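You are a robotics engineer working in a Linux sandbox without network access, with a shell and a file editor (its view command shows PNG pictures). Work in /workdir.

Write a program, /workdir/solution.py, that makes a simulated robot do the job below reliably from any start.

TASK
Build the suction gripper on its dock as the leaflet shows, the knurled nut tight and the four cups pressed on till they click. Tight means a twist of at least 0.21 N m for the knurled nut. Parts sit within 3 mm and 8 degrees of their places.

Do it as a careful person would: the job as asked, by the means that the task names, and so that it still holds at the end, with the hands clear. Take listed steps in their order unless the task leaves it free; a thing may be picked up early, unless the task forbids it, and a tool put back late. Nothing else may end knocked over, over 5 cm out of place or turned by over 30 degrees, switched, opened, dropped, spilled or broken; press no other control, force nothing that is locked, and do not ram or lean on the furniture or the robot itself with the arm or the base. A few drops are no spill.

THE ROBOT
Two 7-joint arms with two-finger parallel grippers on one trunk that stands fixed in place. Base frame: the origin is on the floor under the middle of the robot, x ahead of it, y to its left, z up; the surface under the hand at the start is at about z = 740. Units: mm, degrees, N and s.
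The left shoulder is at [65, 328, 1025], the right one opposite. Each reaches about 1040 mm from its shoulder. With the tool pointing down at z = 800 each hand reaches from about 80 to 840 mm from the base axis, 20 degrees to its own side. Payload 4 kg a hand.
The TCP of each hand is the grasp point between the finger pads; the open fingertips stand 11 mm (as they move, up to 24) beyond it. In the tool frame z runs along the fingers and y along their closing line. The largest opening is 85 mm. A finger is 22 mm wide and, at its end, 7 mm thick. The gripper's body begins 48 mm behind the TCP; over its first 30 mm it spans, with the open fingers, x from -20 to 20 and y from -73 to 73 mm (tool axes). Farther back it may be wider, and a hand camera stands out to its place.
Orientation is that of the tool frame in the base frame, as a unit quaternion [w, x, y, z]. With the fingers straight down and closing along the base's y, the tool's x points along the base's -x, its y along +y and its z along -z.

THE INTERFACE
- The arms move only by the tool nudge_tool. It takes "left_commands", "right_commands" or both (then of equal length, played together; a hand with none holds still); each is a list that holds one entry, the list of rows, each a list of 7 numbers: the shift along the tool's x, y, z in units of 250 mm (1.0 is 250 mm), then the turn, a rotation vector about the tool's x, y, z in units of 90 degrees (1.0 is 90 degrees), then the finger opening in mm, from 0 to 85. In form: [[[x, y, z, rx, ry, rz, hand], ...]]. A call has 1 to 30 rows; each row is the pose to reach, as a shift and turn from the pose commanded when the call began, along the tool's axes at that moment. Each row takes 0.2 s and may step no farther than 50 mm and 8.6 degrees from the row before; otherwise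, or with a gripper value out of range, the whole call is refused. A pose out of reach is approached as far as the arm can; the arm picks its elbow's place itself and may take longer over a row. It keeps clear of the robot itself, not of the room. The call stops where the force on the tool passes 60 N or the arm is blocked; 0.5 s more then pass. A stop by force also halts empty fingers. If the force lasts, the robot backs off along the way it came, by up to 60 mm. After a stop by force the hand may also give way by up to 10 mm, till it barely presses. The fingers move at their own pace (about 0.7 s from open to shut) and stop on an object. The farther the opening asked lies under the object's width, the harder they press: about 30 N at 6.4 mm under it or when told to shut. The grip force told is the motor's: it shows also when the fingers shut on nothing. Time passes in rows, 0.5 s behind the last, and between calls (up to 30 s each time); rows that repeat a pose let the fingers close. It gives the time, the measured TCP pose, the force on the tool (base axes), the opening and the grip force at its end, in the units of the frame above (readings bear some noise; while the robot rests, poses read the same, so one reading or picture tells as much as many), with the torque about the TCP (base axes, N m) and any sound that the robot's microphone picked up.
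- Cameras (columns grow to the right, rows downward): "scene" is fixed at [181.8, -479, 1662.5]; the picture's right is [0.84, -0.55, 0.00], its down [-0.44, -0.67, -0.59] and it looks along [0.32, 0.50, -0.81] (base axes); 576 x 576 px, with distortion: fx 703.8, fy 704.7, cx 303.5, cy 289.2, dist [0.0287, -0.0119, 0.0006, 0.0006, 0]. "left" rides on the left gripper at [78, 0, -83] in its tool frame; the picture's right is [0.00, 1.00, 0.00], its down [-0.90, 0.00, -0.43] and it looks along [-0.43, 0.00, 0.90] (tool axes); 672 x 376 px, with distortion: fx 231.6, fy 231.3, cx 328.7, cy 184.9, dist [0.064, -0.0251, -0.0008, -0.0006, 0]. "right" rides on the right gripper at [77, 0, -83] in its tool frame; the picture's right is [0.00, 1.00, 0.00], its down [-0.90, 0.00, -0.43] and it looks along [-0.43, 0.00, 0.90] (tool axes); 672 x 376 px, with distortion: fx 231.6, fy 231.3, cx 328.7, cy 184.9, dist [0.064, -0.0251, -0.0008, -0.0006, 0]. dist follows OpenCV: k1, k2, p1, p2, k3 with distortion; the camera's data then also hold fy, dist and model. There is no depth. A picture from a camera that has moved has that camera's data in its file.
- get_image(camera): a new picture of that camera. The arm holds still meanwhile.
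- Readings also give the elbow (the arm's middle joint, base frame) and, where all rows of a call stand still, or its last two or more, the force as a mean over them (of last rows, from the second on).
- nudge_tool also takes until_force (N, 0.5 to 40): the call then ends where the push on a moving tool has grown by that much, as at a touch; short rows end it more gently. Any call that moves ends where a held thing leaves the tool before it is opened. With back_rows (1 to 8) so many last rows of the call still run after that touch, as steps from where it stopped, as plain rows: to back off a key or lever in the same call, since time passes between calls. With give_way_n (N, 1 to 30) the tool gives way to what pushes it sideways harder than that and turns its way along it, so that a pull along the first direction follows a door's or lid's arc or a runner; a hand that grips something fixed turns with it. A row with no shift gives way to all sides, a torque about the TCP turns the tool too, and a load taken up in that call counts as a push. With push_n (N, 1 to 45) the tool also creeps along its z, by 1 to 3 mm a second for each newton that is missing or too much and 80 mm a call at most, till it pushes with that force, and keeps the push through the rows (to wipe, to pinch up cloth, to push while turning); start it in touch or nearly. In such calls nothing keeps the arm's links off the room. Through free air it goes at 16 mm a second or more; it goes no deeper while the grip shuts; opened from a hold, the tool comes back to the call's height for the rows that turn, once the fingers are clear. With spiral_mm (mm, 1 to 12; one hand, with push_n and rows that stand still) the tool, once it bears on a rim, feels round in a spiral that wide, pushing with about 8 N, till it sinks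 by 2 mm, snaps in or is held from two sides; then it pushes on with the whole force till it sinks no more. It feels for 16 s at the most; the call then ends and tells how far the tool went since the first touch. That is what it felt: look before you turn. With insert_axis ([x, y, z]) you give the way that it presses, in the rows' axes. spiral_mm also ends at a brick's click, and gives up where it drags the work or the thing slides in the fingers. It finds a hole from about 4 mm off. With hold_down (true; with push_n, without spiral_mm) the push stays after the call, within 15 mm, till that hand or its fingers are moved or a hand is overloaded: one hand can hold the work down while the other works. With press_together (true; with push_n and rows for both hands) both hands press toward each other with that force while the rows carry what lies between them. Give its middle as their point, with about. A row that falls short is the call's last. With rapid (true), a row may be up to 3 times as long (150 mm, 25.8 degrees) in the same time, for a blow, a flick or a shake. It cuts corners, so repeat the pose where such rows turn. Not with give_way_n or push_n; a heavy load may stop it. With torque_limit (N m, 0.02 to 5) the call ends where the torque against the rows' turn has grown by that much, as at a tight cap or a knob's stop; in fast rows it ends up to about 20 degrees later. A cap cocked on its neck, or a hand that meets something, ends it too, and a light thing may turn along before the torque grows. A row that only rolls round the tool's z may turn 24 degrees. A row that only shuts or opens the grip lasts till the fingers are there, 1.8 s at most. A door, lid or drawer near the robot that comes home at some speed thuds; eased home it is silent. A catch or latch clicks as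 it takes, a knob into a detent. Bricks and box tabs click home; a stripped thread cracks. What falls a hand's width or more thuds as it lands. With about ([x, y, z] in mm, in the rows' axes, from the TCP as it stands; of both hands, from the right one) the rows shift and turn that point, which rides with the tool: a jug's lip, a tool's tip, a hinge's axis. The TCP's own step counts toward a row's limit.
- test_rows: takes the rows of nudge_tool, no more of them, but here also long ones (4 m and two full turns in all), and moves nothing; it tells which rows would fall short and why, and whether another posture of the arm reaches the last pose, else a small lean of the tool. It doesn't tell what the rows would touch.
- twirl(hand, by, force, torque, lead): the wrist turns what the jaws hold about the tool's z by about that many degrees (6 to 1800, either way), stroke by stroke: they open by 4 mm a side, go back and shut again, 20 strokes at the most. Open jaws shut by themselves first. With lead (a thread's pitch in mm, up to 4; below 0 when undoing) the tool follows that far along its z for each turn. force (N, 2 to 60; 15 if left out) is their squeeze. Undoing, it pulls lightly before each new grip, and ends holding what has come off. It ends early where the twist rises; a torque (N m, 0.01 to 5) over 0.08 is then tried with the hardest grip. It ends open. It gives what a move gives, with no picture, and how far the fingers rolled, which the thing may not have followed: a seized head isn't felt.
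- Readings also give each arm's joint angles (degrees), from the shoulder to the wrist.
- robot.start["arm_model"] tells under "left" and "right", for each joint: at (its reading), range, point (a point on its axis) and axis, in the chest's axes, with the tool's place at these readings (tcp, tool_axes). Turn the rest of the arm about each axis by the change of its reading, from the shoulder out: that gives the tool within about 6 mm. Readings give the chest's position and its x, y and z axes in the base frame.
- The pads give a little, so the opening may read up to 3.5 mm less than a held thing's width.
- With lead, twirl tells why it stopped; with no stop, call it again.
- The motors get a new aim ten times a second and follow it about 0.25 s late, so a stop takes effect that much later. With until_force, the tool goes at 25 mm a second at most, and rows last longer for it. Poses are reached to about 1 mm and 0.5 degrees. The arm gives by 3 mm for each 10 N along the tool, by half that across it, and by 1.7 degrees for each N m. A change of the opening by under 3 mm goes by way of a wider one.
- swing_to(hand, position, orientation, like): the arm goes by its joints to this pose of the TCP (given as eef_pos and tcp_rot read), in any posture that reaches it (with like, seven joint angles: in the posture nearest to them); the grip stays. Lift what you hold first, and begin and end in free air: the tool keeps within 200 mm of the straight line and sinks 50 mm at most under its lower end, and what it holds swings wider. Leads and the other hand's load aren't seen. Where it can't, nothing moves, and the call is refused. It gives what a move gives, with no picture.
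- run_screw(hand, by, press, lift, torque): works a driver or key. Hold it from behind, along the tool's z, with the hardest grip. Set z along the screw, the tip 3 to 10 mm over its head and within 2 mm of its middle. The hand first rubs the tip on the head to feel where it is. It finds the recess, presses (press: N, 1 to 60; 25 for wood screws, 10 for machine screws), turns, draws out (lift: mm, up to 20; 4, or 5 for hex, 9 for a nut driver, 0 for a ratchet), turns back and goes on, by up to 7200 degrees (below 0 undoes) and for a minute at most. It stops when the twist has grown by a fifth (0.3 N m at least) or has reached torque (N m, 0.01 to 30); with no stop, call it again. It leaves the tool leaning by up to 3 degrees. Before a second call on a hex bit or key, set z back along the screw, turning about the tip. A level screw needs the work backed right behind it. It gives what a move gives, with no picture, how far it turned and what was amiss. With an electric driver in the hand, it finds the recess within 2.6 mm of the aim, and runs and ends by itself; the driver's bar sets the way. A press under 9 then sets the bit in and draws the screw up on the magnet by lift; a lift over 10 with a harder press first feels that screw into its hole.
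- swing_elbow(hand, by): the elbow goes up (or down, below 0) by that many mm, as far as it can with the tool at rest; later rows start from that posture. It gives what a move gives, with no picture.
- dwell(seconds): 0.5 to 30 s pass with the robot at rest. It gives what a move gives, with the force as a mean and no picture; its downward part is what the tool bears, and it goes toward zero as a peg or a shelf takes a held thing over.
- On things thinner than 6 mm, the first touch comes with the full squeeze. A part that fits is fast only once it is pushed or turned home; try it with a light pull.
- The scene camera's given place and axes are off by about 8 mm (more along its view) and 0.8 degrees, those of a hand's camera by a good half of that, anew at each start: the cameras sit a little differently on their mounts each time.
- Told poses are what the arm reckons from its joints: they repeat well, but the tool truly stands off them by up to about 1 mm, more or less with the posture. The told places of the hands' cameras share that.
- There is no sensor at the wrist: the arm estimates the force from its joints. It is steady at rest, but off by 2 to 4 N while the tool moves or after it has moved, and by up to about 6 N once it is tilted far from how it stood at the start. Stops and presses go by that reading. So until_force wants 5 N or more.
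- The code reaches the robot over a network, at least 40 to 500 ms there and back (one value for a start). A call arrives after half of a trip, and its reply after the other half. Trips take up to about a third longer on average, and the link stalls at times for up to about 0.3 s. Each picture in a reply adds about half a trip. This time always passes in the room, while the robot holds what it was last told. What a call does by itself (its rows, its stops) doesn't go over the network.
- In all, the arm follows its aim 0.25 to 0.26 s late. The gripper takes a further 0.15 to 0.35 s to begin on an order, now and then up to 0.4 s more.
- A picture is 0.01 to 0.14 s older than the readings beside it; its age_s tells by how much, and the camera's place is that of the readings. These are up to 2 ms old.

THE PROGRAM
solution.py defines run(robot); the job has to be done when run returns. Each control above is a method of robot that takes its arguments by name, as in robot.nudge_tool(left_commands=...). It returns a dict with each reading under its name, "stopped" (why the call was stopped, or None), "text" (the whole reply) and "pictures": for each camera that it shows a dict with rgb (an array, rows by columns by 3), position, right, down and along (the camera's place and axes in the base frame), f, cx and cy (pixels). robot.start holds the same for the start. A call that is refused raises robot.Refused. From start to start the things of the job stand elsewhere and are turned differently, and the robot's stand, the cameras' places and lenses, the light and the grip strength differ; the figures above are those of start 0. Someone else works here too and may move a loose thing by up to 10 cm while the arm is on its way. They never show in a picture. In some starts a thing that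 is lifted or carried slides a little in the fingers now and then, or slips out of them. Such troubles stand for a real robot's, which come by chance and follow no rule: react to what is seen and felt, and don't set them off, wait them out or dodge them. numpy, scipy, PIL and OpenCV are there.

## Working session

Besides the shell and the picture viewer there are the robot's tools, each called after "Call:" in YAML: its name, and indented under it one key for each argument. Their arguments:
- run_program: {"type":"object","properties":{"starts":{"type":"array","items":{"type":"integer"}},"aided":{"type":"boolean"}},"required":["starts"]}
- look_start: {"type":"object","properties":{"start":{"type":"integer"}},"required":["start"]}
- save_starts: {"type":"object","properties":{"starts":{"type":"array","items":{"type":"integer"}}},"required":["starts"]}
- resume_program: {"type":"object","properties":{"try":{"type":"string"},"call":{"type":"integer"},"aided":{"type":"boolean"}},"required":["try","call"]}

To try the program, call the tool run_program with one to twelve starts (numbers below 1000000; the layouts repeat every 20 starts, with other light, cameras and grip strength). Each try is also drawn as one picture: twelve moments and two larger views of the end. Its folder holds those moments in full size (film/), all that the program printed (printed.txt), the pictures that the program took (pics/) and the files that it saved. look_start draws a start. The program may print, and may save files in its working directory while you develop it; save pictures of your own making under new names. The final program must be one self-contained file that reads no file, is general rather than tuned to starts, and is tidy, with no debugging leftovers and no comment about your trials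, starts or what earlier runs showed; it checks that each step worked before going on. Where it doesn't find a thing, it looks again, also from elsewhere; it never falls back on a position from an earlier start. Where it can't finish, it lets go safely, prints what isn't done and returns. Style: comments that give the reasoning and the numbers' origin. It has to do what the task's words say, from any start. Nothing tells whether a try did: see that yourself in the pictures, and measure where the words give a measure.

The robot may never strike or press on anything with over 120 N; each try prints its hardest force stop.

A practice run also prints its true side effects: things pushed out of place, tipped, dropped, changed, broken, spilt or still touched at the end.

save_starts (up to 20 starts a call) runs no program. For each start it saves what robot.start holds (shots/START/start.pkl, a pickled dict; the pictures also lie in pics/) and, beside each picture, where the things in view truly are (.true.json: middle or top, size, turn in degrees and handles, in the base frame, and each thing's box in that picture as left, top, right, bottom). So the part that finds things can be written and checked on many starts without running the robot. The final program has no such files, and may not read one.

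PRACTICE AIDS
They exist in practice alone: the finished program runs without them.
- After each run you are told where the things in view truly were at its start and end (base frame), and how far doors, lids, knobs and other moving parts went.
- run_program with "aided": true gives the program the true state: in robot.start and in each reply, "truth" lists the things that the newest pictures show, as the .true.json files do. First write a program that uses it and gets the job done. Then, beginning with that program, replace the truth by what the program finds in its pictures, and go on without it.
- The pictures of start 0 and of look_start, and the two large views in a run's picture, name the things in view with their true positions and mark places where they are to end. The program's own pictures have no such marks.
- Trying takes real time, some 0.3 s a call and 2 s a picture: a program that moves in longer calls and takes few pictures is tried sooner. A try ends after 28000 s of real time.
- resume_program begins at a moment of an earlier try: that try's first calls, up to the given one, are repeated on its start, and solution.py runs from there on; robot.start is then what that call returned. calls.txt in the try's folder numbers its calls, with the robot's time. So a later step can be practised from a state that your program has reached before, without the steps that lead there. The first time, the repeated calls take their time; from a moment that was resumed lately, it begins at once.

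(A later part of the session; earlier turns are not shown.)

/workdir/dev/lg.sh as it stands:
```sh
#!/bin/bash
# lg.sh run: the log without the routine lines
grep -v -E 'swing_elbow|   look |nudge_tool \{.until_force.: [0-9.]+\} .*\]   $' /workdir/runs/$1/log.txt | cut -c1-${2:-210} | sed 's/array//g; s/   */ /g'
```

Call:
run_program:
  starts: [0,1,2,4]
  aided: true

```text
start 0: the program ran to its end; ended at 868 s after 295 calls; force stops 0; side effects: none; picture: runs/012_start0/film.png
truly, at the start (base frame, mm): marker sleeve middle [444.0, 233.0, 763.0], turned 104.0 degrees; bumper ring middle [380.0, 368.0, 749.0], turned 128.0 degrees; manifold middle [446.0, 526.0, 756.0], turned -58.0 degrees; stem retainer middle [592.0, 257.0, 749.0], turned -36.0 degrees; bronze filter middle [574.0, 110.0, 749.0], turned 14.0 degrees; cup stem middle [354.0, 157.0, 765.0], turned 39.0 degrees; bronze filter middle [409.0, 83.0, 749.0], turned -122.0 degrees; cup stem middle [749.0, -193.0, 765.0], turned -125.0 degrees; bronze filter middle [649.0, -41.0, 749.0], turned -30.0 degrees; cup stem middle [632.0, 110.0, 765.0], turned -88.0 degrees; bronze filter middle [664.0, -86.0, 749.0], turned 41.0 degrees; cup stem middle [487.0, 75.0, 765.0], turned 48.0 degrees; knurled nut middle [384.0, 216.0, 747.0], turned -97.0 degrees; suction cup middle [612.0, 47.0, 758.0], turned 142.0 degrees; suction cup middle [378.0, -112.0, 758.0], turned 147.0 degrees; suction cup middle [575.0, -290.0, 758.0], turned -114.0 degrees
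truly, at the end (base frame, mm): marker sleeve middle [487.0, 150.0, 785.0], turned 103.0 degrees; bumper ring middle [487.0, 150.0, 817.0], turned 125.0 degrees; manifold middle [486.0, 151.0, 844.0], turned -90.0 degrees; stem retainer middle [487.0, 150.0, 877.0], turned 0.0 degrees; cup stem middle [487.0, 203.0, 876.0], turned 39.0 degrees; cup stem middle [487.0, 99.0, 876.0], turned -125.0 degrees; cup stem middle [435.0, 151.0, 876.0], turned -89.0 degrees; cup stem middle [539.0, 150.0, 876.0], turned 48.0 degrees; knurled nut middle [487.0, 150.0, 893.0], turned -165.0 degrees; suction cup middle [487.0, 203.0, 908.0], turned 142.0 degrees; suction cup middle [539.0, 150.0, 908.0], turned 147.0 degrees; suction cup middle [487.0, 99.0, 908.0], turned -114.0 degrees; suction cup middle [435.0, 151.0, 908.0], turned 39.0 degrees

start 1: the program ran to its end; ended at 1576 s after 507 calls; force stops 0; side effects: none; picture: runs/012_start1/film.png
truly, at the start (base frame, mm): marker sleeve middle [452.0, -37.0, 763.0], turned 19.0 degrees; bumper ring middle [513.0, 180.0, 749.0], turned -94.0 degrees; manifold middle [599.0, 400.0, 756.0], turned -42.0 degrees; stem retainer middle [726.0, 181.0, 749.0], turned -41.0 degrees; bronze filter middle [653.0, -44.0, 749.0], turned -152.0 degrees; cup stem middle [743.0, -461.0, 765.0], turned -55.0 degrees; bronze filter middle [658.0, -317.0, 763.0], turned 41.0 degrees; cup stem middle [739.0, -70.0, 765.0], turned 2.0 degrees; bronze filter middle [738.0, -407.0, 749.0], turned 151.0 degrees; cup stem middle [758.0, -310.0, 765.0], turned 62.0 degrees; bronze filter middle [618.0, -87.0, 759.0], turned 36.0 degrees; cup stem middle [356.0, -163.0, 765.0], turned -156.0 degrees; knurled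 nut middle [499.0, 44.0, 747.0], turned -115.0 degrees; suction cup middle [730.0, 15.0, 758.0], turned 74.0 degrees; suction cup middle [649.0, -132.0, 758.0], turned -94.0 degrees; suction cup middle [782.0, -234.0, 758.0], turned -67.0 degrees
truly, at the end (base frame, mm): marker sleeve middle [587.0, -50.0, 785.0], turned 13.0 degrees; bumper ring middle [467.0, -33.0, 749.0], turned -72.0 degrees; manifold middle [587.0, -50.0, 844.0], turned -90.0 degrees; stem retainer middle [587.0, -50.0, 877.0], turned -91.0 degrees; cup stem middle [535.0, -50.0, 876.0], turned -46.0 degrees; cup stem middle [639.0, -50.0, 876.0], turned 22.0 degrees; cup stem middle [586.0, -102.0, 876.0], turned 62.0 degrees; cup stem middle [587.0, 2.0, 876.0], turned -155.0 degrees; knurled nut middle [587.0, -50.0, 893.0], turned -139.0 degrees; suction cup middle [587.0, 2.0, 908.0], turned 84.0 degrees; suction cup middle [639.0, -50.0, 908.0], turned -101.0 degrees; suction cup middle [535.0, -50.0, 908.0], turned -67.0 degrees; suction cup middle [586.0, -102.0, 908.0], turned 72.0 degrees; parts board middle [622.0, -305.0, 751.0], turned -90.0 degrees
Trying again: the filter is not in the fingers as planned.
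Trying again: the filter is not in the fingers as planned.
Trying again: the filter is not in the fingers as planned.
Trying again: the filter is not in the fingers as planned.
Trying again: the filter is not in the fingers as planned.
Trying again: the filter is not in the fingers as planned.
Trying again: the ring does not go on.
Trying again: the manifold does not go on.
Trying again: the retainer is not in the fingers as planned.
Trying again: the cup slipped out of the fingers.

start 2: the program ran to its end; ended at 1076 s after 311 calls; force stops 0; side effects: none; picture: runs/012_start2/film.png
truly, at the start (base frame, mm): marker sleeve middle [433.0, 136.0, 763.0], turned -98.0 degrees; bumper ring middle [344.0, 34.0, 749.0], turned -99.0 degrees; manifold middle [610.0, 390.0, 756.0], turned 87.0 degrees; stem retainer middle [575.0, 150.0, 749.0], turned -47.0 degrees; bronze filter middle [577.0, -231.0, 763.0], turned 6.0 degrees; cup stem middle [590.0, -96.0, 765.0], turned -100.0 degrees; bronze filter middle [649.0, -385.0, 749.0], turned 15.0 degrees; cup stem middle [333.0, -152.0, 765.0], turned 49.0 degrees; bronze filter middle [555.0, -490.0, 749.0], turned -160.0 degrees; cup stem middle [658.0, -239.0, 765.0], turned 90.0 degrees; bronze filter middle [677.0, -183.0, 749.0], turned -158.0 degrees; cup stem middle [390.0, -277.0, 765.0], turned 13.0 degrees; knurled nut middle [355.0, -50.0, 747.0], turned 149.0 degrees; suction cup middle [377.0, -367.0, 758.0], turned 101.0 degrees; suction cup middle [605.0, 8.0, 758.0], turned 86.0 degrees; suction cup middle [495.0, -420.0, 772.0], turned 56.0 degrees
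truly, at the end (base frame, mm): marker sleeve middle [486.0, -50.0, 785.0], turned -101.0 degrees; bumper ring middle [486.0, -50.0, 817.0], turned -102.0 degrees; manifold middle [487.0, -50.0, 844.0], turned 90.0 degrees; bronze filter middle [577.0, -231.0, 763.0], turned 6.0 degrees; cup stem middle [590.0, -96.0, 765.0], turned -100.0 degrees; cup stem middle [333.0, -152.0, 765.0], turned 49.0 degrees; cup stem middle [658.0, -239.0, 765.0], turned 90.0 degrees; cup stem middle [390.0, -277.0, 765.0], turned 13.0 degrees; knurled nut middle [355.0, -50.0, 747.0], turned 149.0 degrees; suction cup middle [377.0, -367.0, 758.0], turned 101.0 degrees; suction cup middle [495.0, -420.0, 772.0], turned 56.0 degrees; suction cup middle [399.0, 124.0, 758.0], turned 121.0 degrees; parts board middle [529.0, -299.0, 751.0], turned -89.0 degrees
Trying again: the stem is not in the fingers as planned.
Trying again: the stem is not in the fingers as planned.
Trying again: the stem is not in the fingers as planned.
Trying again: the pictures of the cup do not agree.
Trying again: the filter is not in the fingers as planned.
Trying again: the filter is not in the fingers as planned.
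Trying again: the filter is not in the fingers as planned.
Trying again: the filter is not in the fingers as planned.
Trying again: the filter is not in the fingers as planned.
Trying again: the filter is not in the fingers as planned.
Trying again: the filter is not in the fingers as planned.
Trying again: the filter is not in the fingers as planned.
Trying again: the filter is not in the fingers as planned.
Trying again: the filter is not in the fingers as planned.
Trying again: the filter is not in the fingers as planned.
Trying again: the filter is not in the fingers as planned.
Trying again: the filter is not in the fingers as planned.
Trying again: the filter is not in the fingers as planned.
Trying again: the filter is not in the fingers as planned.
Trying again: the filter is not in the fingers as planned.
Trying again: the filter is not in the fingers as planned.
Trying again: the filter is not in the fingers as planned.
Trying again: the filter is not in the fingers as planned.
Trying again: the filter is not in the fingers as planned.
Trying again: the filter is not in the fingers as planned.
Trying again: the filter is not in the fingers as planned.
Trying again: the filter is not in the fingers as planned.
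Stopped: the filter could not be brought to its place

start 4: the program ran to its end; ended at 929 s after 334 calls; force stops 0; side effects: none; picture: runs/012_start4/film.png
truly, at the start (base frame, mm): marker sleeve middle [663.0, -53.0, 763.0], turned -26.0 degrees; bumper ring middle [545.0, 252.0, 749.0], turned -151.0 degrees; manifold middle [551.0, 395.0, 756.0], turned 95.0 degrees; stem retainer middle [745.0, 215.0, 749.0], turned 82.0 degrees; bronze filter middle [713.0, -206.0, 749.0], turned 48.0 degrees; cup stem middle [469.0, -443.0, 765.0], turned 88.0 degrees; bronze filter middle [439.0, -85.0, 749.0], turned 62.0 degrees; cup stem middle [665.0, 76.0, 765.0], turned 165.0 degrees; bronze filter middle [634.0, 28.0, 749.0], turned 35.0 degrees; cup stem middle [313.0, -55.0, 765.0], turned 145.0 degrees; bronze filter middle [687.0, -333.0, 749.0], turned 79.0 degrees; cup stem middle [722.0, -380.0, 750.0], turned -67.0 degrees; knurled nut middle [774.0, 9.0, 747.0], turned -170.0 degrees; suction cup middle [431.0, 90.0, 758.0], turned -178.0 degrees; suction cup middle [409.0, 10.0, 758.0], turned -66.0 degrees; suction cup middle [617.0, -219.0, 772.0], turned 154.0 degrees
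truly, at the end (base frame, mm): marker sleeve middle [537.0, 0.0, 785.0], turned -23.0 degrees; bumper ring middle [537.0, 0.0, 817.0], turned -151.0 degrees; manifold middle [537.0, 0.0, 844.0], turned 88.0 degrees; stem retainer middle [537.0, 0.0, 877.0], turned 88.0 degrees; cup stem middle [589.0, -2.0, 876.0], turned 84.0 degrees; cup stem middle [485.0, 2.0, 876.0], turned 163.0 degrees; cup stem middle [539.0, 52.0, 876.0], turned 143.0 degrees; cup stem middle [536.0, -51.0, 876.0], turned -93.0 degrees; knurled nut middle [537.0, 0.0, 893.0], turned 159.0 degrees; suction cup middle [539.0, 52.0, 908.0], turned -179.0 degrees; suction cup middle [485.0, 2.0, 908.0], turned -66.0 degrees; suction cup middle [589.0, -2.0, 908.0], turned 154.0 degrees; suction cup middle [536.0, -51.0, 908.0], turned 92.0 degrees; parts board middle [572.0, -255.0, 751.0], turned -90.0 degrees
```

```bash
cd /workdir; dev/lg.sh 012_start1 | head -190
```

```text
 6.5 c1 swing_to {} [ 412.9 540.4 1037.7] F [ 2.5 -2. 0. ] gap 85.2 j [-30 15 2 91 0 74 31] 
 13.7 c2 swing_to {} [ 412.7 -540.2 1037.6] F [-0.8 1.7 0.5] gap 85.2 j [-30 15 1 91 0 74 31] 
 29.1 c11 swing_to {} [ 414.3 541.7 1038. ] F [ 0.1 -1. -0.1] gap 85.2 j [-29 15 2 90 -1 75 32] 
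 45.0 c20 swing_to {} [ 414.3 -540.6 1037.4] F [-1.2 -0.9 0.5] gap 85.2 j [-30 15 1 90 -1 75 31] 
 45.0 c20 left [-5.21 3.6 11.82] [-0.16 0.36 0.4 ] [0.08 0.09]
 45.0 c20 right [ 2.02 -3.74 -6.34] [ 0.41 0.35 -0.23] [0.05 0.1 ]
 45.0 c20 board [ 622. -304.6 751. ] tilt 0.0 yaw -90.4 m1.45
 45.0 c20 leaflet [ 925.7 -171.2 867. ] tilt 34.0 yaw -0.8 m1.32
 45.0 c20 manifold [598.3 398.3 756. ] tilt 0.0 yaw 48.6 m1.22
 45.0 c20 retainer [725.6 180.5 748.8] tilt 0.0 yaw 49.4 m1.44
 45.0 c20 ring [512.7 179.2 749.4] tilt 0.0 yaw 0.0 m1.15
 45.0 c20 cup [ 647.6 -131.3 757.8] tilt 0.0 yaw 0.0 m1.42
 45.0 c20 cup [ 464.5 -408.9 757.8] tilt 180.0 yaw -0.0 m1.56
 45.0 c20 cup [730.2 15.1 757.8] tilt 0.0 yaw 0.0 m1.41
 45.0 c20 cup [ 780.3 -232.3 757.8] tilt 0.0 yaw 0.0 m1.41
 45.0 c20 filter [ 737.1 -404.7 749. ] tilt 0.0 yaw -0.0 m1.39
 45.0 c20 filter [617.4 -86.7 759. ] tilt 0.0 yaw 0.0 m1.19
 45.0 c20 filter [ 657.1 -315.3 763. ] tilt 0.0 yaw 0.0 m1.18
 45.0 c20 filter [652. -44. 749.] tilt 0.0 yaw 0.0 m1.22
 45.0 c20 stem [736.9 -68.6 765. ] tilt 0.0 yaw -0.0 m1.19
 45.0 c20 stem [632.3 -21.8 751.4] tilt 108.2 yaw 85.9 m1.03
 45.0 c20 stem [ 742.4 -460.1 765. ] tilt 0.0 yaw 0.0 m1.26
 45.0 c20 nut [498.9 43.5 747.3] tilt 0.0 yaw 0.0 m1.47
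 45.0 c20 sleeve [452.6 -36.4 763. ] tilt 0.0 yaw 0.0 m1.11
 45.0 c20 stem [ 756.8 -307.7 765. ] tilt 0.0 yaw -0.0 m1.17
 45.0 c20 dock [569.2 -49.7 821. ] tilt 0.0 yaw -0.3 m0.00
 45.0 c20 survey real 83 s
 45.0 c20 ==== STEP 0 ('sleeve', None, 22, 162) real 83
 45.0 c20 PLAN r filter [617.4 -86.7 759. ] t0 c2.5/2.5 y-30 l-9 w16 tip5.0 -> [ 425. -175.] t0 +0.0 y-20 l-9 (6.1s)
 74.5 c22 now cup [727. 16.6 757.8] tilt 0.0 yaw -0.0 m1.59 moved 3.6 TRUE [730.0, 15.0, 758.0] tilt 0 err [-3. 1.6 -0.2]
 74.5 c22 now filter [616. -85. 759.] tilt 0.0 yaw 0.0 m1.36 moved 2.2 TRUE [618.0, -87.0, 759.0] tilt 0 err [-2. 2. 0.]
 74.5 c22 PLAN r filter [616. -85. 759.] t0 c2.1/2.1 y-30 l-9 w16 tip5.0 -> [ 425. -175.] t0 +0.0 y-20 l-9 (1.7s)
 84.5 c26 in hand 5.5 [-0. 0.1 0.2 0.5 0. ] 0.56 [-0.2 0.2 0.3 0.4 0. ] 0.55 TRUE [620.0, -84.0, 759.0] tilt 0 err [-2.4 1.6 -0.2]
 88.8 c28 PRINT Trying again: the filter is not in the fingers as planned.
 88.8 c28 PLAN r filter [616. -85. 759.] t0 c2.1/2.1 y-30 l-9 w16 tip5.0 -> [ 425. -175.] t0 +0.0 y-20 l-9 (1.7s)
 92.3 c30 now filter [617.8 -82.7 759. ] tilt 0.0 yaw -0.0 m1.38 moved 3.0 TRUE [620.0, -84.0, 759.0] tilt 0 err [-2.2 1.3 0. ]
 92.3 c30 PLAN r filter [617.8 -82.7 759. ] t0 c1.7/1.7 y-30 l-9 w16 tip5.0 -> [ 425. -175.] t0 +0.0 y-20 l-9 (1.7s)
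 101.6 c34 in hand 5.6 [0.1 0.1 0.3 0.3 0. ] 0.61 [-0.1 0.1 0.4 0.3 0. ] 0.60 TRUE [621.0, -83.0, 759.0] tilt 0 err [-1.9 2.1 -0.3]
 106.0 c36 PRINT Trying again: the filter is not in the fingers as planned.
 106.0 c36 PLAN r filter [617.8 -82.7 759. ] t0 c1.7/1.7 y-30 l-9 w16 tip5.0 -> [ 425. -175.] t0 +0.0 y-20 l-9 (1.1s)
 108.9 c38 now filter [619. -81. 759.] tilt 0.0 yaw 0.0 m1.41 moved 2.0 TRUE [621.0, -83.0, 759.0] tilt 0 err [-2. 2. 0.]
 108.9 c38 PLAN r filter [619. -81. 759.] t0 c2.1/2.1 y-30 l-9 w16 tip5.0 -> [ 425. -175.] t0 +0.0 y-20 l-9 (1.1s)
 117.7 c42 in hand 5.3 [-0.1 0. 0.2 0.3 0. ] 0.67 [-0.2 0. 0.3 0.4 0. ] 0.67 TRUE [623.0, -80.0, 759.0] tilt 1 err [-2.5 1.4 -0.2]
 122.0 c44 PRINT Trying again: the filter is not in the fingers as planned.
 122.0 c44 PLAN r filter [619. -81. 759.] t0 c2.1/2.1 y-30 l-9 w16 tip5.0 -> [ 425. -175.] t0 +0.0 y-20 l-9 (1.2s)
 125.1 c46 now filter [620.3 -79. 759. ] tilt 0.0 yaw 0.0 m1.35 moved 2.4 TRUE [622.0, -80.0, 759.0] tilt 0 err [-1.7 1. 0. ]
 125.1 c46 PLAN r filter [620.3 -79. 759. ] t0 c2.2/2.2 y-20 l-9 w16 tip5.0 -> [ 425. -175.] t0 +0.0 y-20 l-9 (1.5s)
 133.7 c48 nudge_tool {'until_force': 10.0} [625.2 -79.8 784.4] F [-1.1 -0.1 2.6] gap 26.0 j [ 20 62 -2 54 -5 71 -39] stopped in row 17 (right hand): FELT 
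 135.8 c49 PRINT Trying again: the filter is not in the fingers as planned.
 135.8 c49 PLAN r filter [620.3 -79. 759. ] t0 c2.1/2.1 y-20 l-9 w16 tip5.0 -> [ 425. -175.] t0 +0.0 y-20 l-9 (1.6s)
 139.3 c51 now filter [620.2 -78.8 759. ] tilt 0.0 yaw 0.0 m1.43 moved 0.2 TRUE [622.0, -80.0, 759.0] tilt 0 err [-1.8 1.2 0. ]
 139.3 c51 PLAN r filter [620.2 -78.8 759. ] t0 c2.1/2.1 y-20 l-9 w16 tip5.0 -> [ 425. -175.] t0 +0.0 y-20 l-9 (1.2s)
 148.2 c55 in hand 5.8 [0.2 0.1 0.5 0.4 0. ] 0.58 [0.3 0.1 0.5 0.3 0. ] 0.58 TRUE [624.0, -77.0, 759.0] tilt 1 err [-2.2 1.7 -0.5]
 152.5 c57 PRINT Trying again: the filter is not in the fingers as planned.
 152.5 c57 PLAN r filter [620.2 -78.8 759. ] t0 c2.1/2.1 y-20 l-9 w16 tip5.0 -> [ 425. -175.] t0 +0.0 y-20 l-9 (1.2s)
 155.6 c59 now filter [621.9 -75.7 759. ] tilt 0.0 yaw -0.0 m1.42 moved 3.6 TRUE [624.0, -77.0, 759.0] tilt 0 err [-2.1 1.3 0. ]
 155.6 c59 PLAN r filter [621.9 -75.7 759. ] t0 c2.9/2.9 y-20 l-9 w16 tip5.0 -> [ 425. -175.] t0 +0.0 y-20 l-9 (1.9s)
 165.0 c63 in hand 5.9 [0.3 0. 0.5 0.3 0. ] 0.67 [0.4 0. 0.4 0.3 0. ] 0.65 TRUE [626.0, -74.0, 759.0] tilt 0 err [-2.4 1.9 -0.5]
 169.4 c65 PRINT Trying again: the filter is not in the fingers as planned.
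 169.4 c65 PLAN r filter [621.9 -75.7 759. ] t0 c2.9/2.9 y-20 l-9 w16 tip5.0 -> [ 425. -175.] t0 +0.0 y-20 l-9 (2.2s)
 173.4 c67 now filter [623.7 -72.2 759. ] tilt 0.0 yaw -0.0 m1.39 moved 3.9 TRUE [626.0, -74.0, 759.0] tilt 0 err [-2.3 1.8 0. ]
 173.4 c67 PLAN r filter [623.7 -72.2 759. ] t0 c3.1/3.1 y-60 l-3 w16 tip9.8 -> [ 425. -175.] t0 +0.0 y-60 l-3 (2.3s)
 184.5 c71 in hand 1.6 [-0.2 0. 0.1 0.4 -0. ] 0.58 [-0.6 0. 0.5 0.6 -0. ] 0.58 TRUE [626.0, -74.0, 759.0] tilt 1 err [-2. 2. -0.1]
 188.5 c73 in hand 1.9 [-0.3 -0. 0.2 -0.4 0. ] 0.67 [-0.5 -0.1 0.4 -0.7 0. ] 0.67 TRUE [426.0, -176.0, 782.0] tilt 1 err [-1.3 2.1 -0.8]
 195.3 c77 now filter [ 424.9 -174.6 749. ] tilt 0.0 yaw 0.0 m1.55 moved 0.6 TRUE [427.0, -176.0, 749.0] tilt 0 err [-2.1 1.4 0. ]
 195.3 c77 PLAN l cup [726.9 16.5 757.8] t0 c3.2/3.6 y0 l15 w41 tip22.1 -> [425. 300.] t0 +0.0 y-60 l15 (20.7s)
 225.1 c80 now filter [653.1 -44.1 749. ] tilt 0.0 yaw 0.0 m1.42 moved 3.1 TRUE [653.0, -44.0, 749.0] tilt 0 err [ 0.1 -0.1 0. ]
 225.1 c80 now cup [729.6 14.8 757.8] tilt 0.0 yaw -0.0 m1.54 moved 3.2 TRUE [730.0, 15.0, 758.0] tilt 0 err [-0.4 -0.2 -0.2]
 225.1 c80 PLAN r filter [653.1 -44.1 749. ] t0 c3.7/3.9 y-20 l0 w16 tip5.0 -> [400. 100.] t0 +0.0 y-20 l0 (9.7s)
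 245.6 c83 now cup [727. 16.7 757.8] tilt 0.0 yaw -0.0 m1.57 moved 3.3 TRUE [730.0, 15.0, 758.0] tilt 0 err [-3. 1.7 -0.2]
 245.6 c83 now filter [650.8 -42.3 749. ] tilt 0.0 yaw 0.0 m1.48 moved 2.9 TRUE [653.0, -44.0, 749.0] tilt 0 err [-2.2 1.7 0. ]
 245.6 c83 PLAN r cup [727. 16.7 757.8] t0 c3.2/3.3 y30 l15 w41 tip22.1 -> [400. 100.] t0 +0.0 y40 l15 (17.0s)
 266.1 c85 now cup [727.9 16.5 757.8] tilt 0.0 yaw 0.0 m1.65 moved 1.0 TRUE [730.0, 15.0, 758.0] tilt 0 err [-2.1 1.5 -0.2]
 266.1 c85 PLAN r cup [727.9 16.5 757.8] t0 c2.6/2.7 y30 l15 w41 tip22.1 -> [400. 100.] t0 +0.0 y40 l15 (12.4s)
 287.9 c89 in hand 0.2 [ 0.1 0. -0.2 -0.3 0. ] 0.60 [ 0.1 0. -0.4 -0.4 0. ] 0.62 TRUE [730.0, 15.0, 758.0] tilt 0 err [-2.1 1.5 -0. ]
 292.1 c91 in hand 0.2 [-0.1 -0.1 -0. 0.1 0. ] 0.64 [-0.1 -0.2 0. 0. -0. ] 0.64 TRUE [402.0, 100.0, 792.0] tilt 0 err [-1.9 0.5 -0. ]
 299.6 c95 now cup [399.8 100.1 757.8] tilt 0.0 yaw 40.3 m1.64 moved 0.2 TRUE [402.0, 100.0, 758.0] tilt 0 err [-2.2 0.1 -0.2]
 299.6 c95 PLAN r cup [ 647. -129.9 757.8] t0 c1.8/1.8 y40 l0 w41 tip21.8 -> [ 475. -525.] t0 +0.0 y40 l0 (13.4s)
 317.9 c97 now cup [ 647.2 -130.9 757.8] tilt 0.0 yaw -0.0 m1.67 moved 1.1 TRUE [649.0, -132.0, 758.0] tilt 0 err [-1.8 1.1 -0.2]
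 317.9 c97 PLAN r stem [735.9 -68.1 765. ] t0 c2.1/2.2 y40 l9 w14 tip19.1 -> [ 475. -525.] t0 +0.0 y40 l9 (12.9s)
 334.8 c99 now stem [736.1 -69.3 765. ] tilt 0.0 yaw -0.0 m1.40 moved 1.3 TRUE [739.0, -70.0, 765.0] tilt 0 err [-2.9 0.7 0. ]
 334.8 c99 PLAN r cup [ 648.1 -130.1 757.8] t0 c1.6/1.6 y40 l0 w41 tip21.8 -> [ 475. -525.] t0 +0.0 y40 l0 (8.5s)
 346.2 c101 now cup [ 647.4 -130.5 757.8] tilt 0.0 yaw -0.0 m1.69 moved 0.9 TRUE [649.0, -132.0, 758.0] tilt 0 err [-1.6 1.5 -0.2]
 346.2 c101 PLAN r cup [ 647.4 -130.5 757.8] t0 c1.1/1.2 y40 l0 w41 tip21.8 -> [ 475. -525.] t0 +0.0 y40 l0 (11.4s)
 366.4 c105 in hand 0.4 [ 0.1 0.1 -0.2 -0.4 -0. ] 0.51 [ 0.2 0.1 -0.3 -0.5 -0. ] 0.51 TRUE [649.0, -132.0, 758.0] tilt 0 err [-1.2 1.2 -0.1]
 371.0 c107 in hand 0.5 [ 0. 0. 0.1 -0.5 -0. ] 0.62 [ 0. 0. 0.1 -0.5 0. ] 0.63 TRUE [475.0, -526.0, 793.0] tilt 1 err [-0.4 0.8 0.2]
 378.1 c111 now cup [ 475.2 -525. 757.8] tilt 0.0 yaw 40.1 m1.66 moved 0.4 TRUE [476.0, -526.0, 758.0] tilt 0 err [-0.8 1. -0.2]
 378.1 c111 PLAN r stem [736.5 -68.8 765. ] t0 c2.3/2.4 y40 l9 w14 tip19.1 -> [ 400. -300.] t0 +0.0 y60 l9 (10.4s)
 394.0 c113 now stem [736.3 -69.3 765. ] tilt 0.0 yaw 0.0 m1.43 moved 0.5 TRUE [739.0, -70.0, 765.0] tilt 0 err [-2.7 0.7 0. ]
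 394.0 c113 PLAN r stem [736.3 -69.3 765. ] t0 c1.7/1.8 y40 l9 w14 tip19.1 -> [ 400. -300.] t0 +0.0 y60 l9 (11.4s)
 413.6 c117 in hand 0.3 [ 0.1 -0. 0.1 0.1 -0. ] 0.50 [ 0. -0. 0.1 0.3 -0. ] 0.49 TRUE [739.0, -70.0, 765.0] tilt 0 err [-2.4 0.7 -0.1]
 418.3 c119 in hand 0.3 [ 0.1 0.1 0.1 -0.3 -0. ] 0.47 [-0.3 0.1 1.8 -1.1 -0. ] 0.44 TRUE [400.0, -300.0, 801.0] tilt 0 err [-0.8 0.7 -0.4]
 425.4 c123 now stem [ 399.7 -300.7 765. ] tilt 0.0 yaw 60.3 m1.38 moved 0.3 TRUE [401.0, -301.0, 765.0] tilt 0 err [-1.3 0.3 0. ]
 425.4 c123 PLAN r sleeve [450.4 -35.2 763. ] t0 c1.5/5.0 y60 l0 w50 tip37.0 -> port None +39.9 y60 l0 (14.7s)
 443.2 c125 now sleeve [450.7 -35.8 763. ] tilt 0.0 yaw 0.0 m1.37 moved 0.6 TRUE [452.0, -37.0, 763.0] tilt 0 err [-1.3 1.2 0. ]
 443.2 c125 now stem [ 354.6 -162.7 765. ] tilt 0.0 yaw -0.0 m1.27 moved 145.2 TRUE [356.0, -163.0, 765.0] tilt 0 err [-1.4 0.3 0. ]
 443.2 c125 GONE stem [636.3 -20.4 757.3] tilt 126.6 yaw 90.0 m0.85 TRUE [758.0, -310.0, 765.0] tilt 0 err [-121.7 289.6 -7.7]
 443.2 c125 PLAN r sleeve [450.7 -35.8 763. ] t0 c0.9/4.3 y60 l0 w50 tip37.0 -> port None +39.9 y60 l0 (0.8s)
 456.9 c129 in hand 2.6 [-0.2 -0.2 1. -1.1 0. ] 0.51 [-0.4 -0.2 1.2 -1. 0. ] 0.53 TRUE [453.0, -37.0, 763.0] tilt 0 err [-2.4 0.7 -1. ]
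 460.9 c131 in hand 2.8 [ 0.6 -0. 0.1 -1.2 0. ] 0.55 [ 0.8 0. -0. -1.4 0. ] 0.56 TRUE [571.0, -51.0, 937.0] tilt 0 err [-1.7 0.8 -1.2]
 460.9 c131 seat (([563.29, -48.74, 762.06]), ([-5.86, 0.94, 0.06]), 'yaw 0.04 twist 0.00')
 464.9 c133 nudge_tool {'until_force': 8.0} [565.4 -46.3 962. ] F [-0.3 0.1 -0.6] gap 48.8 j [ 23 42 -14 62 9 78 25] stopped in row 6 (right hand): FELT 
 466.9 c134 nudge_tool {'until_force': 14.0} [565.4 -46.1 961.3] F [-0.6 0.4 1.1] gap 48.8 j [ 23 41 -14 63 10 77 25] stopped in row 6 (right hand): FELT 
 466.9 c134 lower sleeve high 99.4 off [ -0.11 0.62 139.26]
 468.2 c136 in hand 2.4 [-0.4 0.6 -0.6 0.6 -0. ] 0.42 [ 0.6 0.3 -0.6 -6. -0. ] 0.53 TRUE [571.0, -52.0, 938.0] tilt 3 err [-2.4 0.8 -1.1]
 468.2 c136 seat (([563.15, -48.86, 762.11]), ([-0.25, -0.16, 0.11]), 'yaw 0.20 twist 0.00')
 472.1 c138 nudge_tool {'until_force': 8.0} [565.5 -46.8 961.8] F [-0.1 0. 1.4] gap 48.8 j [ 22 42 -14 62 9 77 25] stopped in row 6 (right hand): FELT 
 474.2 c139 nudge_tool {'until_force': 14.0} [565.2 -46.9 961.1] F [-0.8 0.8 -0.3] gap 48.8 j [ 23 41 -14 63 9 77 25] stopped in row 6 (right hand): FELT 
 495.3 c140 nudge_tool {'push_n': 12, 'spiral_mm': 4} [578.1 -48.7 881.4] F [ 0.3 -1.2 0.3] gap 48.8 j [ 24 45 -11 71 13 64 23] {'the right tool went since the first touch': [12.8, -2.3, -79.3]} 
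 495.3 c140 lower sleeve high 19.7 off [12.71 -2.03 59.56]
 498.0 c142 in hand 4.0 [ 0.1 0. -0.3 -2.6 -0. ] 0.40 [ 0.4 -0.1 -0.7 -4.1 -0. ] 0.45 TRUE [572.0, -51.0, 940.0] tilt 8 err [-3.2 -0.5 -2.4]
 500.3 c144 in hand 0.7 [ 0.1 -0.1 -0.1 -1. -0. ] 0.44 [-0. -0.1 0.1 -1. -0. ] 0.45 TRUE [566.0, -48.0, 939.0] tilt 12 err [-3.2 -0.7 -2.3]
 500.3 c144 seat (([568.15, -48.48, 762. ]), ([ 4.83, 0.33, -0. ]), 'yaw 0.22 twist 0.00')
 506.9 c146 nudge_tool {'until_force': 8.0} [573.4 -47.2 925.7] F [ 1.6 -0.6 -0.1] gap 48.8 j [ 21 41 -14 71 8 65 26] stopped in row 20 (right hand): FELT 
 512.3 c147 nudge_tool {'until_force': 14.0} [576.2 -51.1 882.5] F [ 1.7 -0.2 0.3] gap 48.8 j [ 21 43 -13 76 10 57 25] stopped in row 23 (right hand): FELT 
 526.5 c148 nudge_tool {'push_n': 12, 'spiral_mm': 4} [585.6 -47.6 856. ] F [ 1.7 -0.7 1.6] gap 48.4 j [ 22 47 -12 71 10 60 24] {'the right tool went since the first touch': [6.4, 3.9, -17.3]} stopp
 526.5 c148 lower sleeve high -5.0 off [16.73 -0.25 34.4 ]
 530.2 c151 HOME sleeve (([-0.13, -1.2 , -1.93]), 0.21234378218650818) TRUE [587.0, -50.0, 785.0] tilt 0 err [-18.9 1.7 0. ]
 530.2 c151 ==== STEP 1 ('ring', None, 68, 162) real 805
 530.2 c151 PLAN l ring [510.8 180.3 749.4] t0 c1.4/3.6 y0 l0 w54 tip9.4 -> port None +22.3 y0 l0 (1.0s)
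 539.5 c154 now ring [512.3 179.4 749.4] tilt 0.0 yaw 0.0 m1.20 moved 1.8 TRUE [513.0, 180.0, 749.0] tilt 0 err [-0.7 -0.6 0.4]
 539.5 c154 PLAN l ring [512.3 179.4 749.4] t0 c0.9/3.1 y0 l0 w54 tip9.4 -> port None +22.3 y0 l0 (0.3s)
 548.2 c158 in hand 1.1 [-0.9 -0. 1.3 -0.2 0. ] 0.45 [-1. -0.1 1.6 -0.4 0. ] 0.45 TRUE [513.0, 180.0, 750.0] tilt 0 err [-1.5 -0.6 -2. ]
 552.9 c160 in hand 1.7 [-0.6 -0.1 0.3 1. 0. ] 0.45 [-0.7 -0.1 0.2 1.2 0. ] 0.45 TRUE [569.0, -48.0, 926.0] tilt 1 err [-2. -0.3 -1.4]
 552.9 c160 seat None
 558.5 c162 nudge_tool {'until_force': 8.0} [571.8 -46.9 911.5] F [3.3 0.1 0.8] gap 53.2 j [ 35 51 -3 52 3 77 -38] stopped in row 15 (left hand): FELT 
 561.0 c163 nudge_tool {'until_force': 14.0} [573.9 -47.8 907.3] F [ 1.2 -0.3 0.6] gap 52.4 j [ 35 51 -3 53 3 75 -38] stopped in row 9 (left hand): FELT 
 561.0 c163 lower ring high 46.1 off [ 3.57 -0.21 68.42]
 562.8 c165 in hand 2.0 [-0.7 0.1 -0.5 0.5 -0. ] 0.07 [ 0.3 -0.1 2. 9.1 -0. ] 0.11 TRUE [575.0, -48.0, 928.0] tilt 69 err [-8.2 -0.5 -4.7]
 562.8 c165 seat (([569.55, -49.91, 807.76]), ([ 1.57, -1.56, -0.24]), 'yaw 0.13 twist -0.00')
 568.9 c167 nudge_tool {'until_force': 8.0} [573.9 -49.2 907.4] F [2.3 0.3 1.7] gap 52.4 j [ 35 52 -3 51 3 77 -38] stopped in row 17 (left hand): FELT 
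 571.0 c168 nudge_tool {'until_force': 14.0} [573. -48.9 907. ] F [1.8 0. 1.6] gap 52.4 j [ 35 52 -3 52 3 76 -38] stopped in row 7 (left hand): FELT 
 588.4 c169 nudge_tool {'push_n': 12, 'spiral_mm': 4} [577.6 -45.5 906.6] F [-9.7 -0.3 10.9] gap 52.0 j [ 34 54 -3 47 1 80 -36] {'the left tool went since the first touch': [3.8, 3.4, 0.0]} 
 588.4 c169 lower ring high 45.8 off [ 4.93 3.38 68.14]
 590.6 c171 in hand 4.1 [-0.3 -0. -0.2 0.4 -0. ] 0.08 [ 0.2 -0.6 2.4 9.8 0. ] 0.15 TRUE [580.0, -43.0, 924.0] tilt 67 err [-5.6 0.4 -7.8]
 593.1 c173 in hand 0.1 [ 0. 0. -0.1 0.1 0. ] 0.11 [ 0. 0. -0.1 0. 0. ] 0.11 TRUE [577.0, -49.0, 929.0] tilt 56 err [-7.8 -1.4 -6.4]
 593.1 c173 seat None
 599.3 c175 nudge_tool {'until_force': 8.0} [576.7 -48.7 908.8] F [2.8 0.6 2.2] gap 52.0 j [ 32 61 -4 32 -4 95 -44] stopped in row 17 (left hand): FELT 
 601.6 c176 nudge_tool {'until_force': 14.0} [580.5 -48.6 906.1] F [ 1.6 -0.5 2.3] gap 52.0 j [ 32 61 -4 33 -4 93 -44] stopped in row 8 (left hand): FELT 
 614.0 c177 nudge_tool {'push_n': 12, 'spiral_mm': 4} [581.9 -47.4 905. ] F [ 2.8 -1.5 0.7] gap 52.0 j [ 31 60 -4 35 -5 92 -42] {'the left tool went since the first touch': [0.2, 1.3, -0.1]} stopped
 614.0 c177 lower ring high 44.1 off [ 5.93 1.09 64.55]
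 614.0 c177 PRINT Trying again: the ring does not go on.
 619.1 c179 in hand 7.7 [-0.1 -0.1 -0.1 -0.3 -0. ] 0.11 [ 0.6 -0.4 -6.5 11.5 -0. ] 0.18 TRUE [508.0, 225.0, 791.0] tilt 56 err [-5.3 0.7 -0.6]
 621.1 c181 in hand 0.3 [ 0.3 -0.1 -0. 0.2 -0. ] 0.18 [ 0.1 0.1 -5.7 9.7 0. ] 0.21 TRUE [504.0, 225.0, 785.0] tilt 45 err [-4.1 0.5 0.4]
 624.0 c182 nudge_tool {'until_force': 8.0} [506.8 225. 781.5] F [ 1.3 -0.5 2.3] gap 52.0 j [ 8 54 -4 77 -1 71 -11] stopped in row 8 (left hand): FELT 
 627.5 c185 now ring [502.4 224.5 749.4] tilt 0.0 yaw -0.3 m1.24 moved 2.2 TRUE [503.0, 225.0, 749.0] tilt 0 err [-0.6 -0.5 0.4]
 627.5 c185 PLAN l ring [502.4 224.5 749.4] t0 c1.2/3.4 y0 l0 w54 tip9.4 -> port None +22.3 y0 l0 (0.5s)
 630.7 c187 now ring [502.6 224.4 749.4] tilt 0.0 yaw -0.3 m1.22 moved 0.2 TRUE [503.0, 225.0, 749.0] tilt 0 err [-0.4 -0.6 0.4]
 630.7 c187 PLAN l ring [502.6 224.4 749.4] t0 c0.9/3.1 y0 l0 w54 tip9.4 -> port None +22.3 y0 l0 (0.2s)
 639.2 c191 in hand 1.5 [-0.8 -0. 1. -0.2 0. ] 0.42 [-1.1 -0.1 1.3 -0.5 0. ] 0.42 TRUE [503.0, 225.0, 750.0] tilt 0 err [-1.1 -0.4 -1.7]
 644.0 c193 in hand 2.1 [-0.7 -0.1 0.3 0.9 0. ] 0.43 [-0.7 -0.1 0.3 0.9 0. ] 0.42 TRUE [570.0, -49.0, 924.0] tilt 0 err [-2.4 -1. -1.8]
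 644.0 c193 seat (([565.28, -50.52, 807.87]), ([-4.17, -0.97, -0.13]), 'yaw 0.30 twist 0.00')
 647.8 c195 nudge_tool {'until_force': 8.0} [568.1 -50.4 933.9] F [-0.8 -0.3 0.4] gap 52.0 j [ 36 51 -3 48 2 81 -38] stopped in row 6 (left hand): FELT 
 651.5 c196 nudge_tool {'until_force': 14.0} [569.1 -50.6 913.5] F [ 3. -0.2 0.3] gap 52.0 j [ 36 51 -3 51 2 78 -38] stopped in row 15 (left hand): FELT 
 651.5 c196 lower ring high 51.8 off [ 1.33 -0.55 74.09]
 653.2 c198 in hand 2.3 [ 0.8 0.1 0.5 -1.7 -0. ] 0.06 [-0.2 0. -1.3 16. 0. ] 0.09 TRUE [570.0, -48.0, 929.0] tilt 49 err [-2.2 -0.4 -6.3]
 653.2 c198 seat None
 658.8 c200 nudge_tool {'until_force': 8.0} [567.8 -50.9 912.8] F [ 1. -0.8 1.7] gap 52.0 j [ 36 52 -3 51 2 78 -38] stopped in row 14 (left hand): FELT 
 661.2 c201 nudge_tool {'until_force': 14.0} [568.7 -50.9 908.6] F [1.5 0.5 1.1] gap 52.0 j [ 36 52 -2 51 2 77 -38] stopped in row 8 (left hand): FELT 
 671.8 c202 nudge_tool {'push_n': 12, 'spiral_mm': 4} [556.6 -50.3 830.6] F [0.1 0.7 4.6] gap 52.0 j [ 38 53 -2 64 4 61 -40] {'the left tool went since the first touch': [-10.7, 0.3, -77.2]} 
 671.8 c202 lower ring high -31.8 off [-10.97 0.19 -9.51]
 675.8 c205 NOT HOME ring (([ 1.48, -0.29, -2.36]), 0.14215679466724396) TRUE [467.0, -33.0, 749.0] tilt 180 err [ 98.4 -17.7 68.4]
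 675.8 c205 ==== STEP 2 ('manifold', None, 88, 162) real 1005
 675.8 c205 PLAN r filter [650.7 -42.6 749. ] t0 c1.5/2.1 y0 l0 w16 tip3.0 -> [500. 175.] t0 +0.0 y0 l0 (1.9s)
 687.5 c208 now filter [651.1 -42.2 749. ] tilt 0.0 yaw -0.0 m1.42 moved 0.6 TRUE [653.0, -44.0, 749.0] tilt 0 err [-1.9 1.8 0. ]
 687.5 c208 PLAN r filter [651.1 -42.2 749. ] t0 c1.0/1.6 y0 l0 w16 tip3.0 -> [500. 175.] t0 +0.0 y0 l0 (1.2s)
 696.9 c212 in hand 0.8 [-0.2 -0. -0.1 -0.2 0. ] 0.38 [-0.3 0. -0. -0.4 0. ] 0.36 TRUE [653.0, -44.0, 749.0] tilt 0 err [-2.1 1.4 0.1]
 701.5 c214 in hand 1.0 [-0.2 0. 0.3 -0.1 -0. ] 0.74 [-0.4 0. 0.6 -0.2 -0. ] 0.73 TRUE [501.0, 174.0, 785.0] tilt 0 err [-2.7 1.4 -0.6]
 708.5 c218 now filter [499.4 174.4 749. ] tilt 0.0 yaw -0.0 m1.50 moved 0.1 TRUE [502.0, 174.0, 749.0] tilt 0 err [-2.6 0.4 0. ]
 708.5 c218 PLAN l manifold [598.3 398.3 756. ] t0 c1.0/1.6 y4 l0 w53 tip13.5 -> port None +0.0 y-45 l0 (0.6s)
 717.6 c221 now manifold [598. 399.7 756. ] tilt 0.0 yaw 48.6 m1.20 moved 1.4 TRUE [599.0, 400.0, 756.0] tilt 0 err [-1. -0.3 0. ]
 717.6 c221 PLAN l manifold [598. 399.7 756. ] t0 c0.5/1.1 y4 l0 w53 tip13.5 -> port None +0.0 y-45 l0 (0.0s)
 726.7 c225 in hand 1.3 [-0.4 -0. 0.9 0.1 -0. ] 0.37 [-0.4 -0. 0.9 0.2 -0. ] 0.37 TRUE [599.0, 400.0, 756.0] tilt 0 err [-1.4 -0.2 -0.9]
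 732.7 c227 in hand 1.3 [-0. -0. 0.1 0. 0. ] 0.40 [-0.1 -0. 0. 0. -0. ] 0.40 TRUE [565.0, -49.0, 934.0] tilt 0 err [-1.1 0.5 -1.1]
 732.7 c227 seat (([568.09, -47.52, 828.08]), ([2.78, 3.16, 0.08]), 'yaw 0.12 twist 0.00')
 737.4 c229 nudge_tool {'until_force': 8.0} [569.9 -47.9 938.7] F [ 1.1 0.2 -0.8] gap 52.8 j [34 50 -6 48 4 81 7] stopped in row 6 (left hand): FELT 
 739.5 c230 nudge_tool {'until_force': 14.0} [570. -47.7 938.7] F [ 0.4 0.3 -1.2] gap 52.8 j [34 50 -6 49 4 81 7] stopped in row 7 (left hand): FELT 
 739.5 c230 lower manifold high 75.3 off [ 0.39 -0.4 75.32]
 741.0 c232 in hand 1.3 [ 0. 0. 0. -0. -0.] 0.42 [ 0. 0. -0. 0. -0.] 0.42 TRUE [567.0, -51.0, 930.0] tilt 0 err [-1.6 0.5 -1. ]
 741.0 c232 seat (([574.35, -50.11, 828.04]), ([ 6.28, -2.59, 0.04]), 'yaw 0.13 twist 0.00')
 745.5 c234 nudge_tool {'until_force': 8.0} [576.5 -50.2 938.5] F [ 1.7 -0.4 -1.2] gap 52.8 j [34 52 -6 46 5 83 7] stopped in row 6 (left hand): FELT 
 747.5 c235 nudge_tool {'until_force': 14.0} [576.4 -50.3 938.5] F [ 1.5 -0.7 -1.9] gap 52.8 j [34 52 -6 46 5 83 7] stopped in row 6 (left hand): FELT 
 764.9 c236 nudge_tool {'push_n': 12, 'spiral_mm': 4} [577.9 -49.6 938.8] F [-1.6 0. 5.4] gap 52.8 j [34 52 -6 45 5 83 7] {'the left tool went since the first touch': [1.8, 0.4, 0.0]} 
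 764.9 c236 lower manifold high 75.2 off [ 2.14 0.6 75.15]
 766.6 c238 in hand 1.3 [-0. -0. 0. 0. 0.] 0.41 [-0. -0. 0. 0. 0.] 0.41 TRUE [567.0, -50.0, 927.0] tilt 0 err [-1.7 0.3 -1.3]
 766.6 c238 seat (([578.74, -50.2 , 828.01]), ([ 4.3 , -0.17, 0.01]), 'yaw 0.20 twist 0.00')
 771.3 c240 nudge_tool {'until_force': 8.0} [581. -50.5 938.5] F [ 1.3 -0.4 -0.5] gap 52.8 j [34 53 -6 44 5 84 7] stopped in row 5 (left hand): FELT 
 773.2 c241 nudge_tool {'until_force': 14.0} [580.9 -50.5 938.5] F [ 0.5 -0.4 0.3] gap 52.8 j [34 53 -6 44 5 84 7] stopped in row 6 (left hand): FELT 
 779.4 c242 nudge_tool {'push_n': 12, 'spiral_mm': 4} [582.8 -50.2 878.5] F [ 1.2 1.1 -1.4] gap 52.8 j [34 55 -6 50 5 75 6] {'the left tool went since the first touch': [2.2, 0.4, -60.0]} stopped in ro
 779.4 c242 lower manifold high 14.8 off [ 2.67 0.11 14.84]
```

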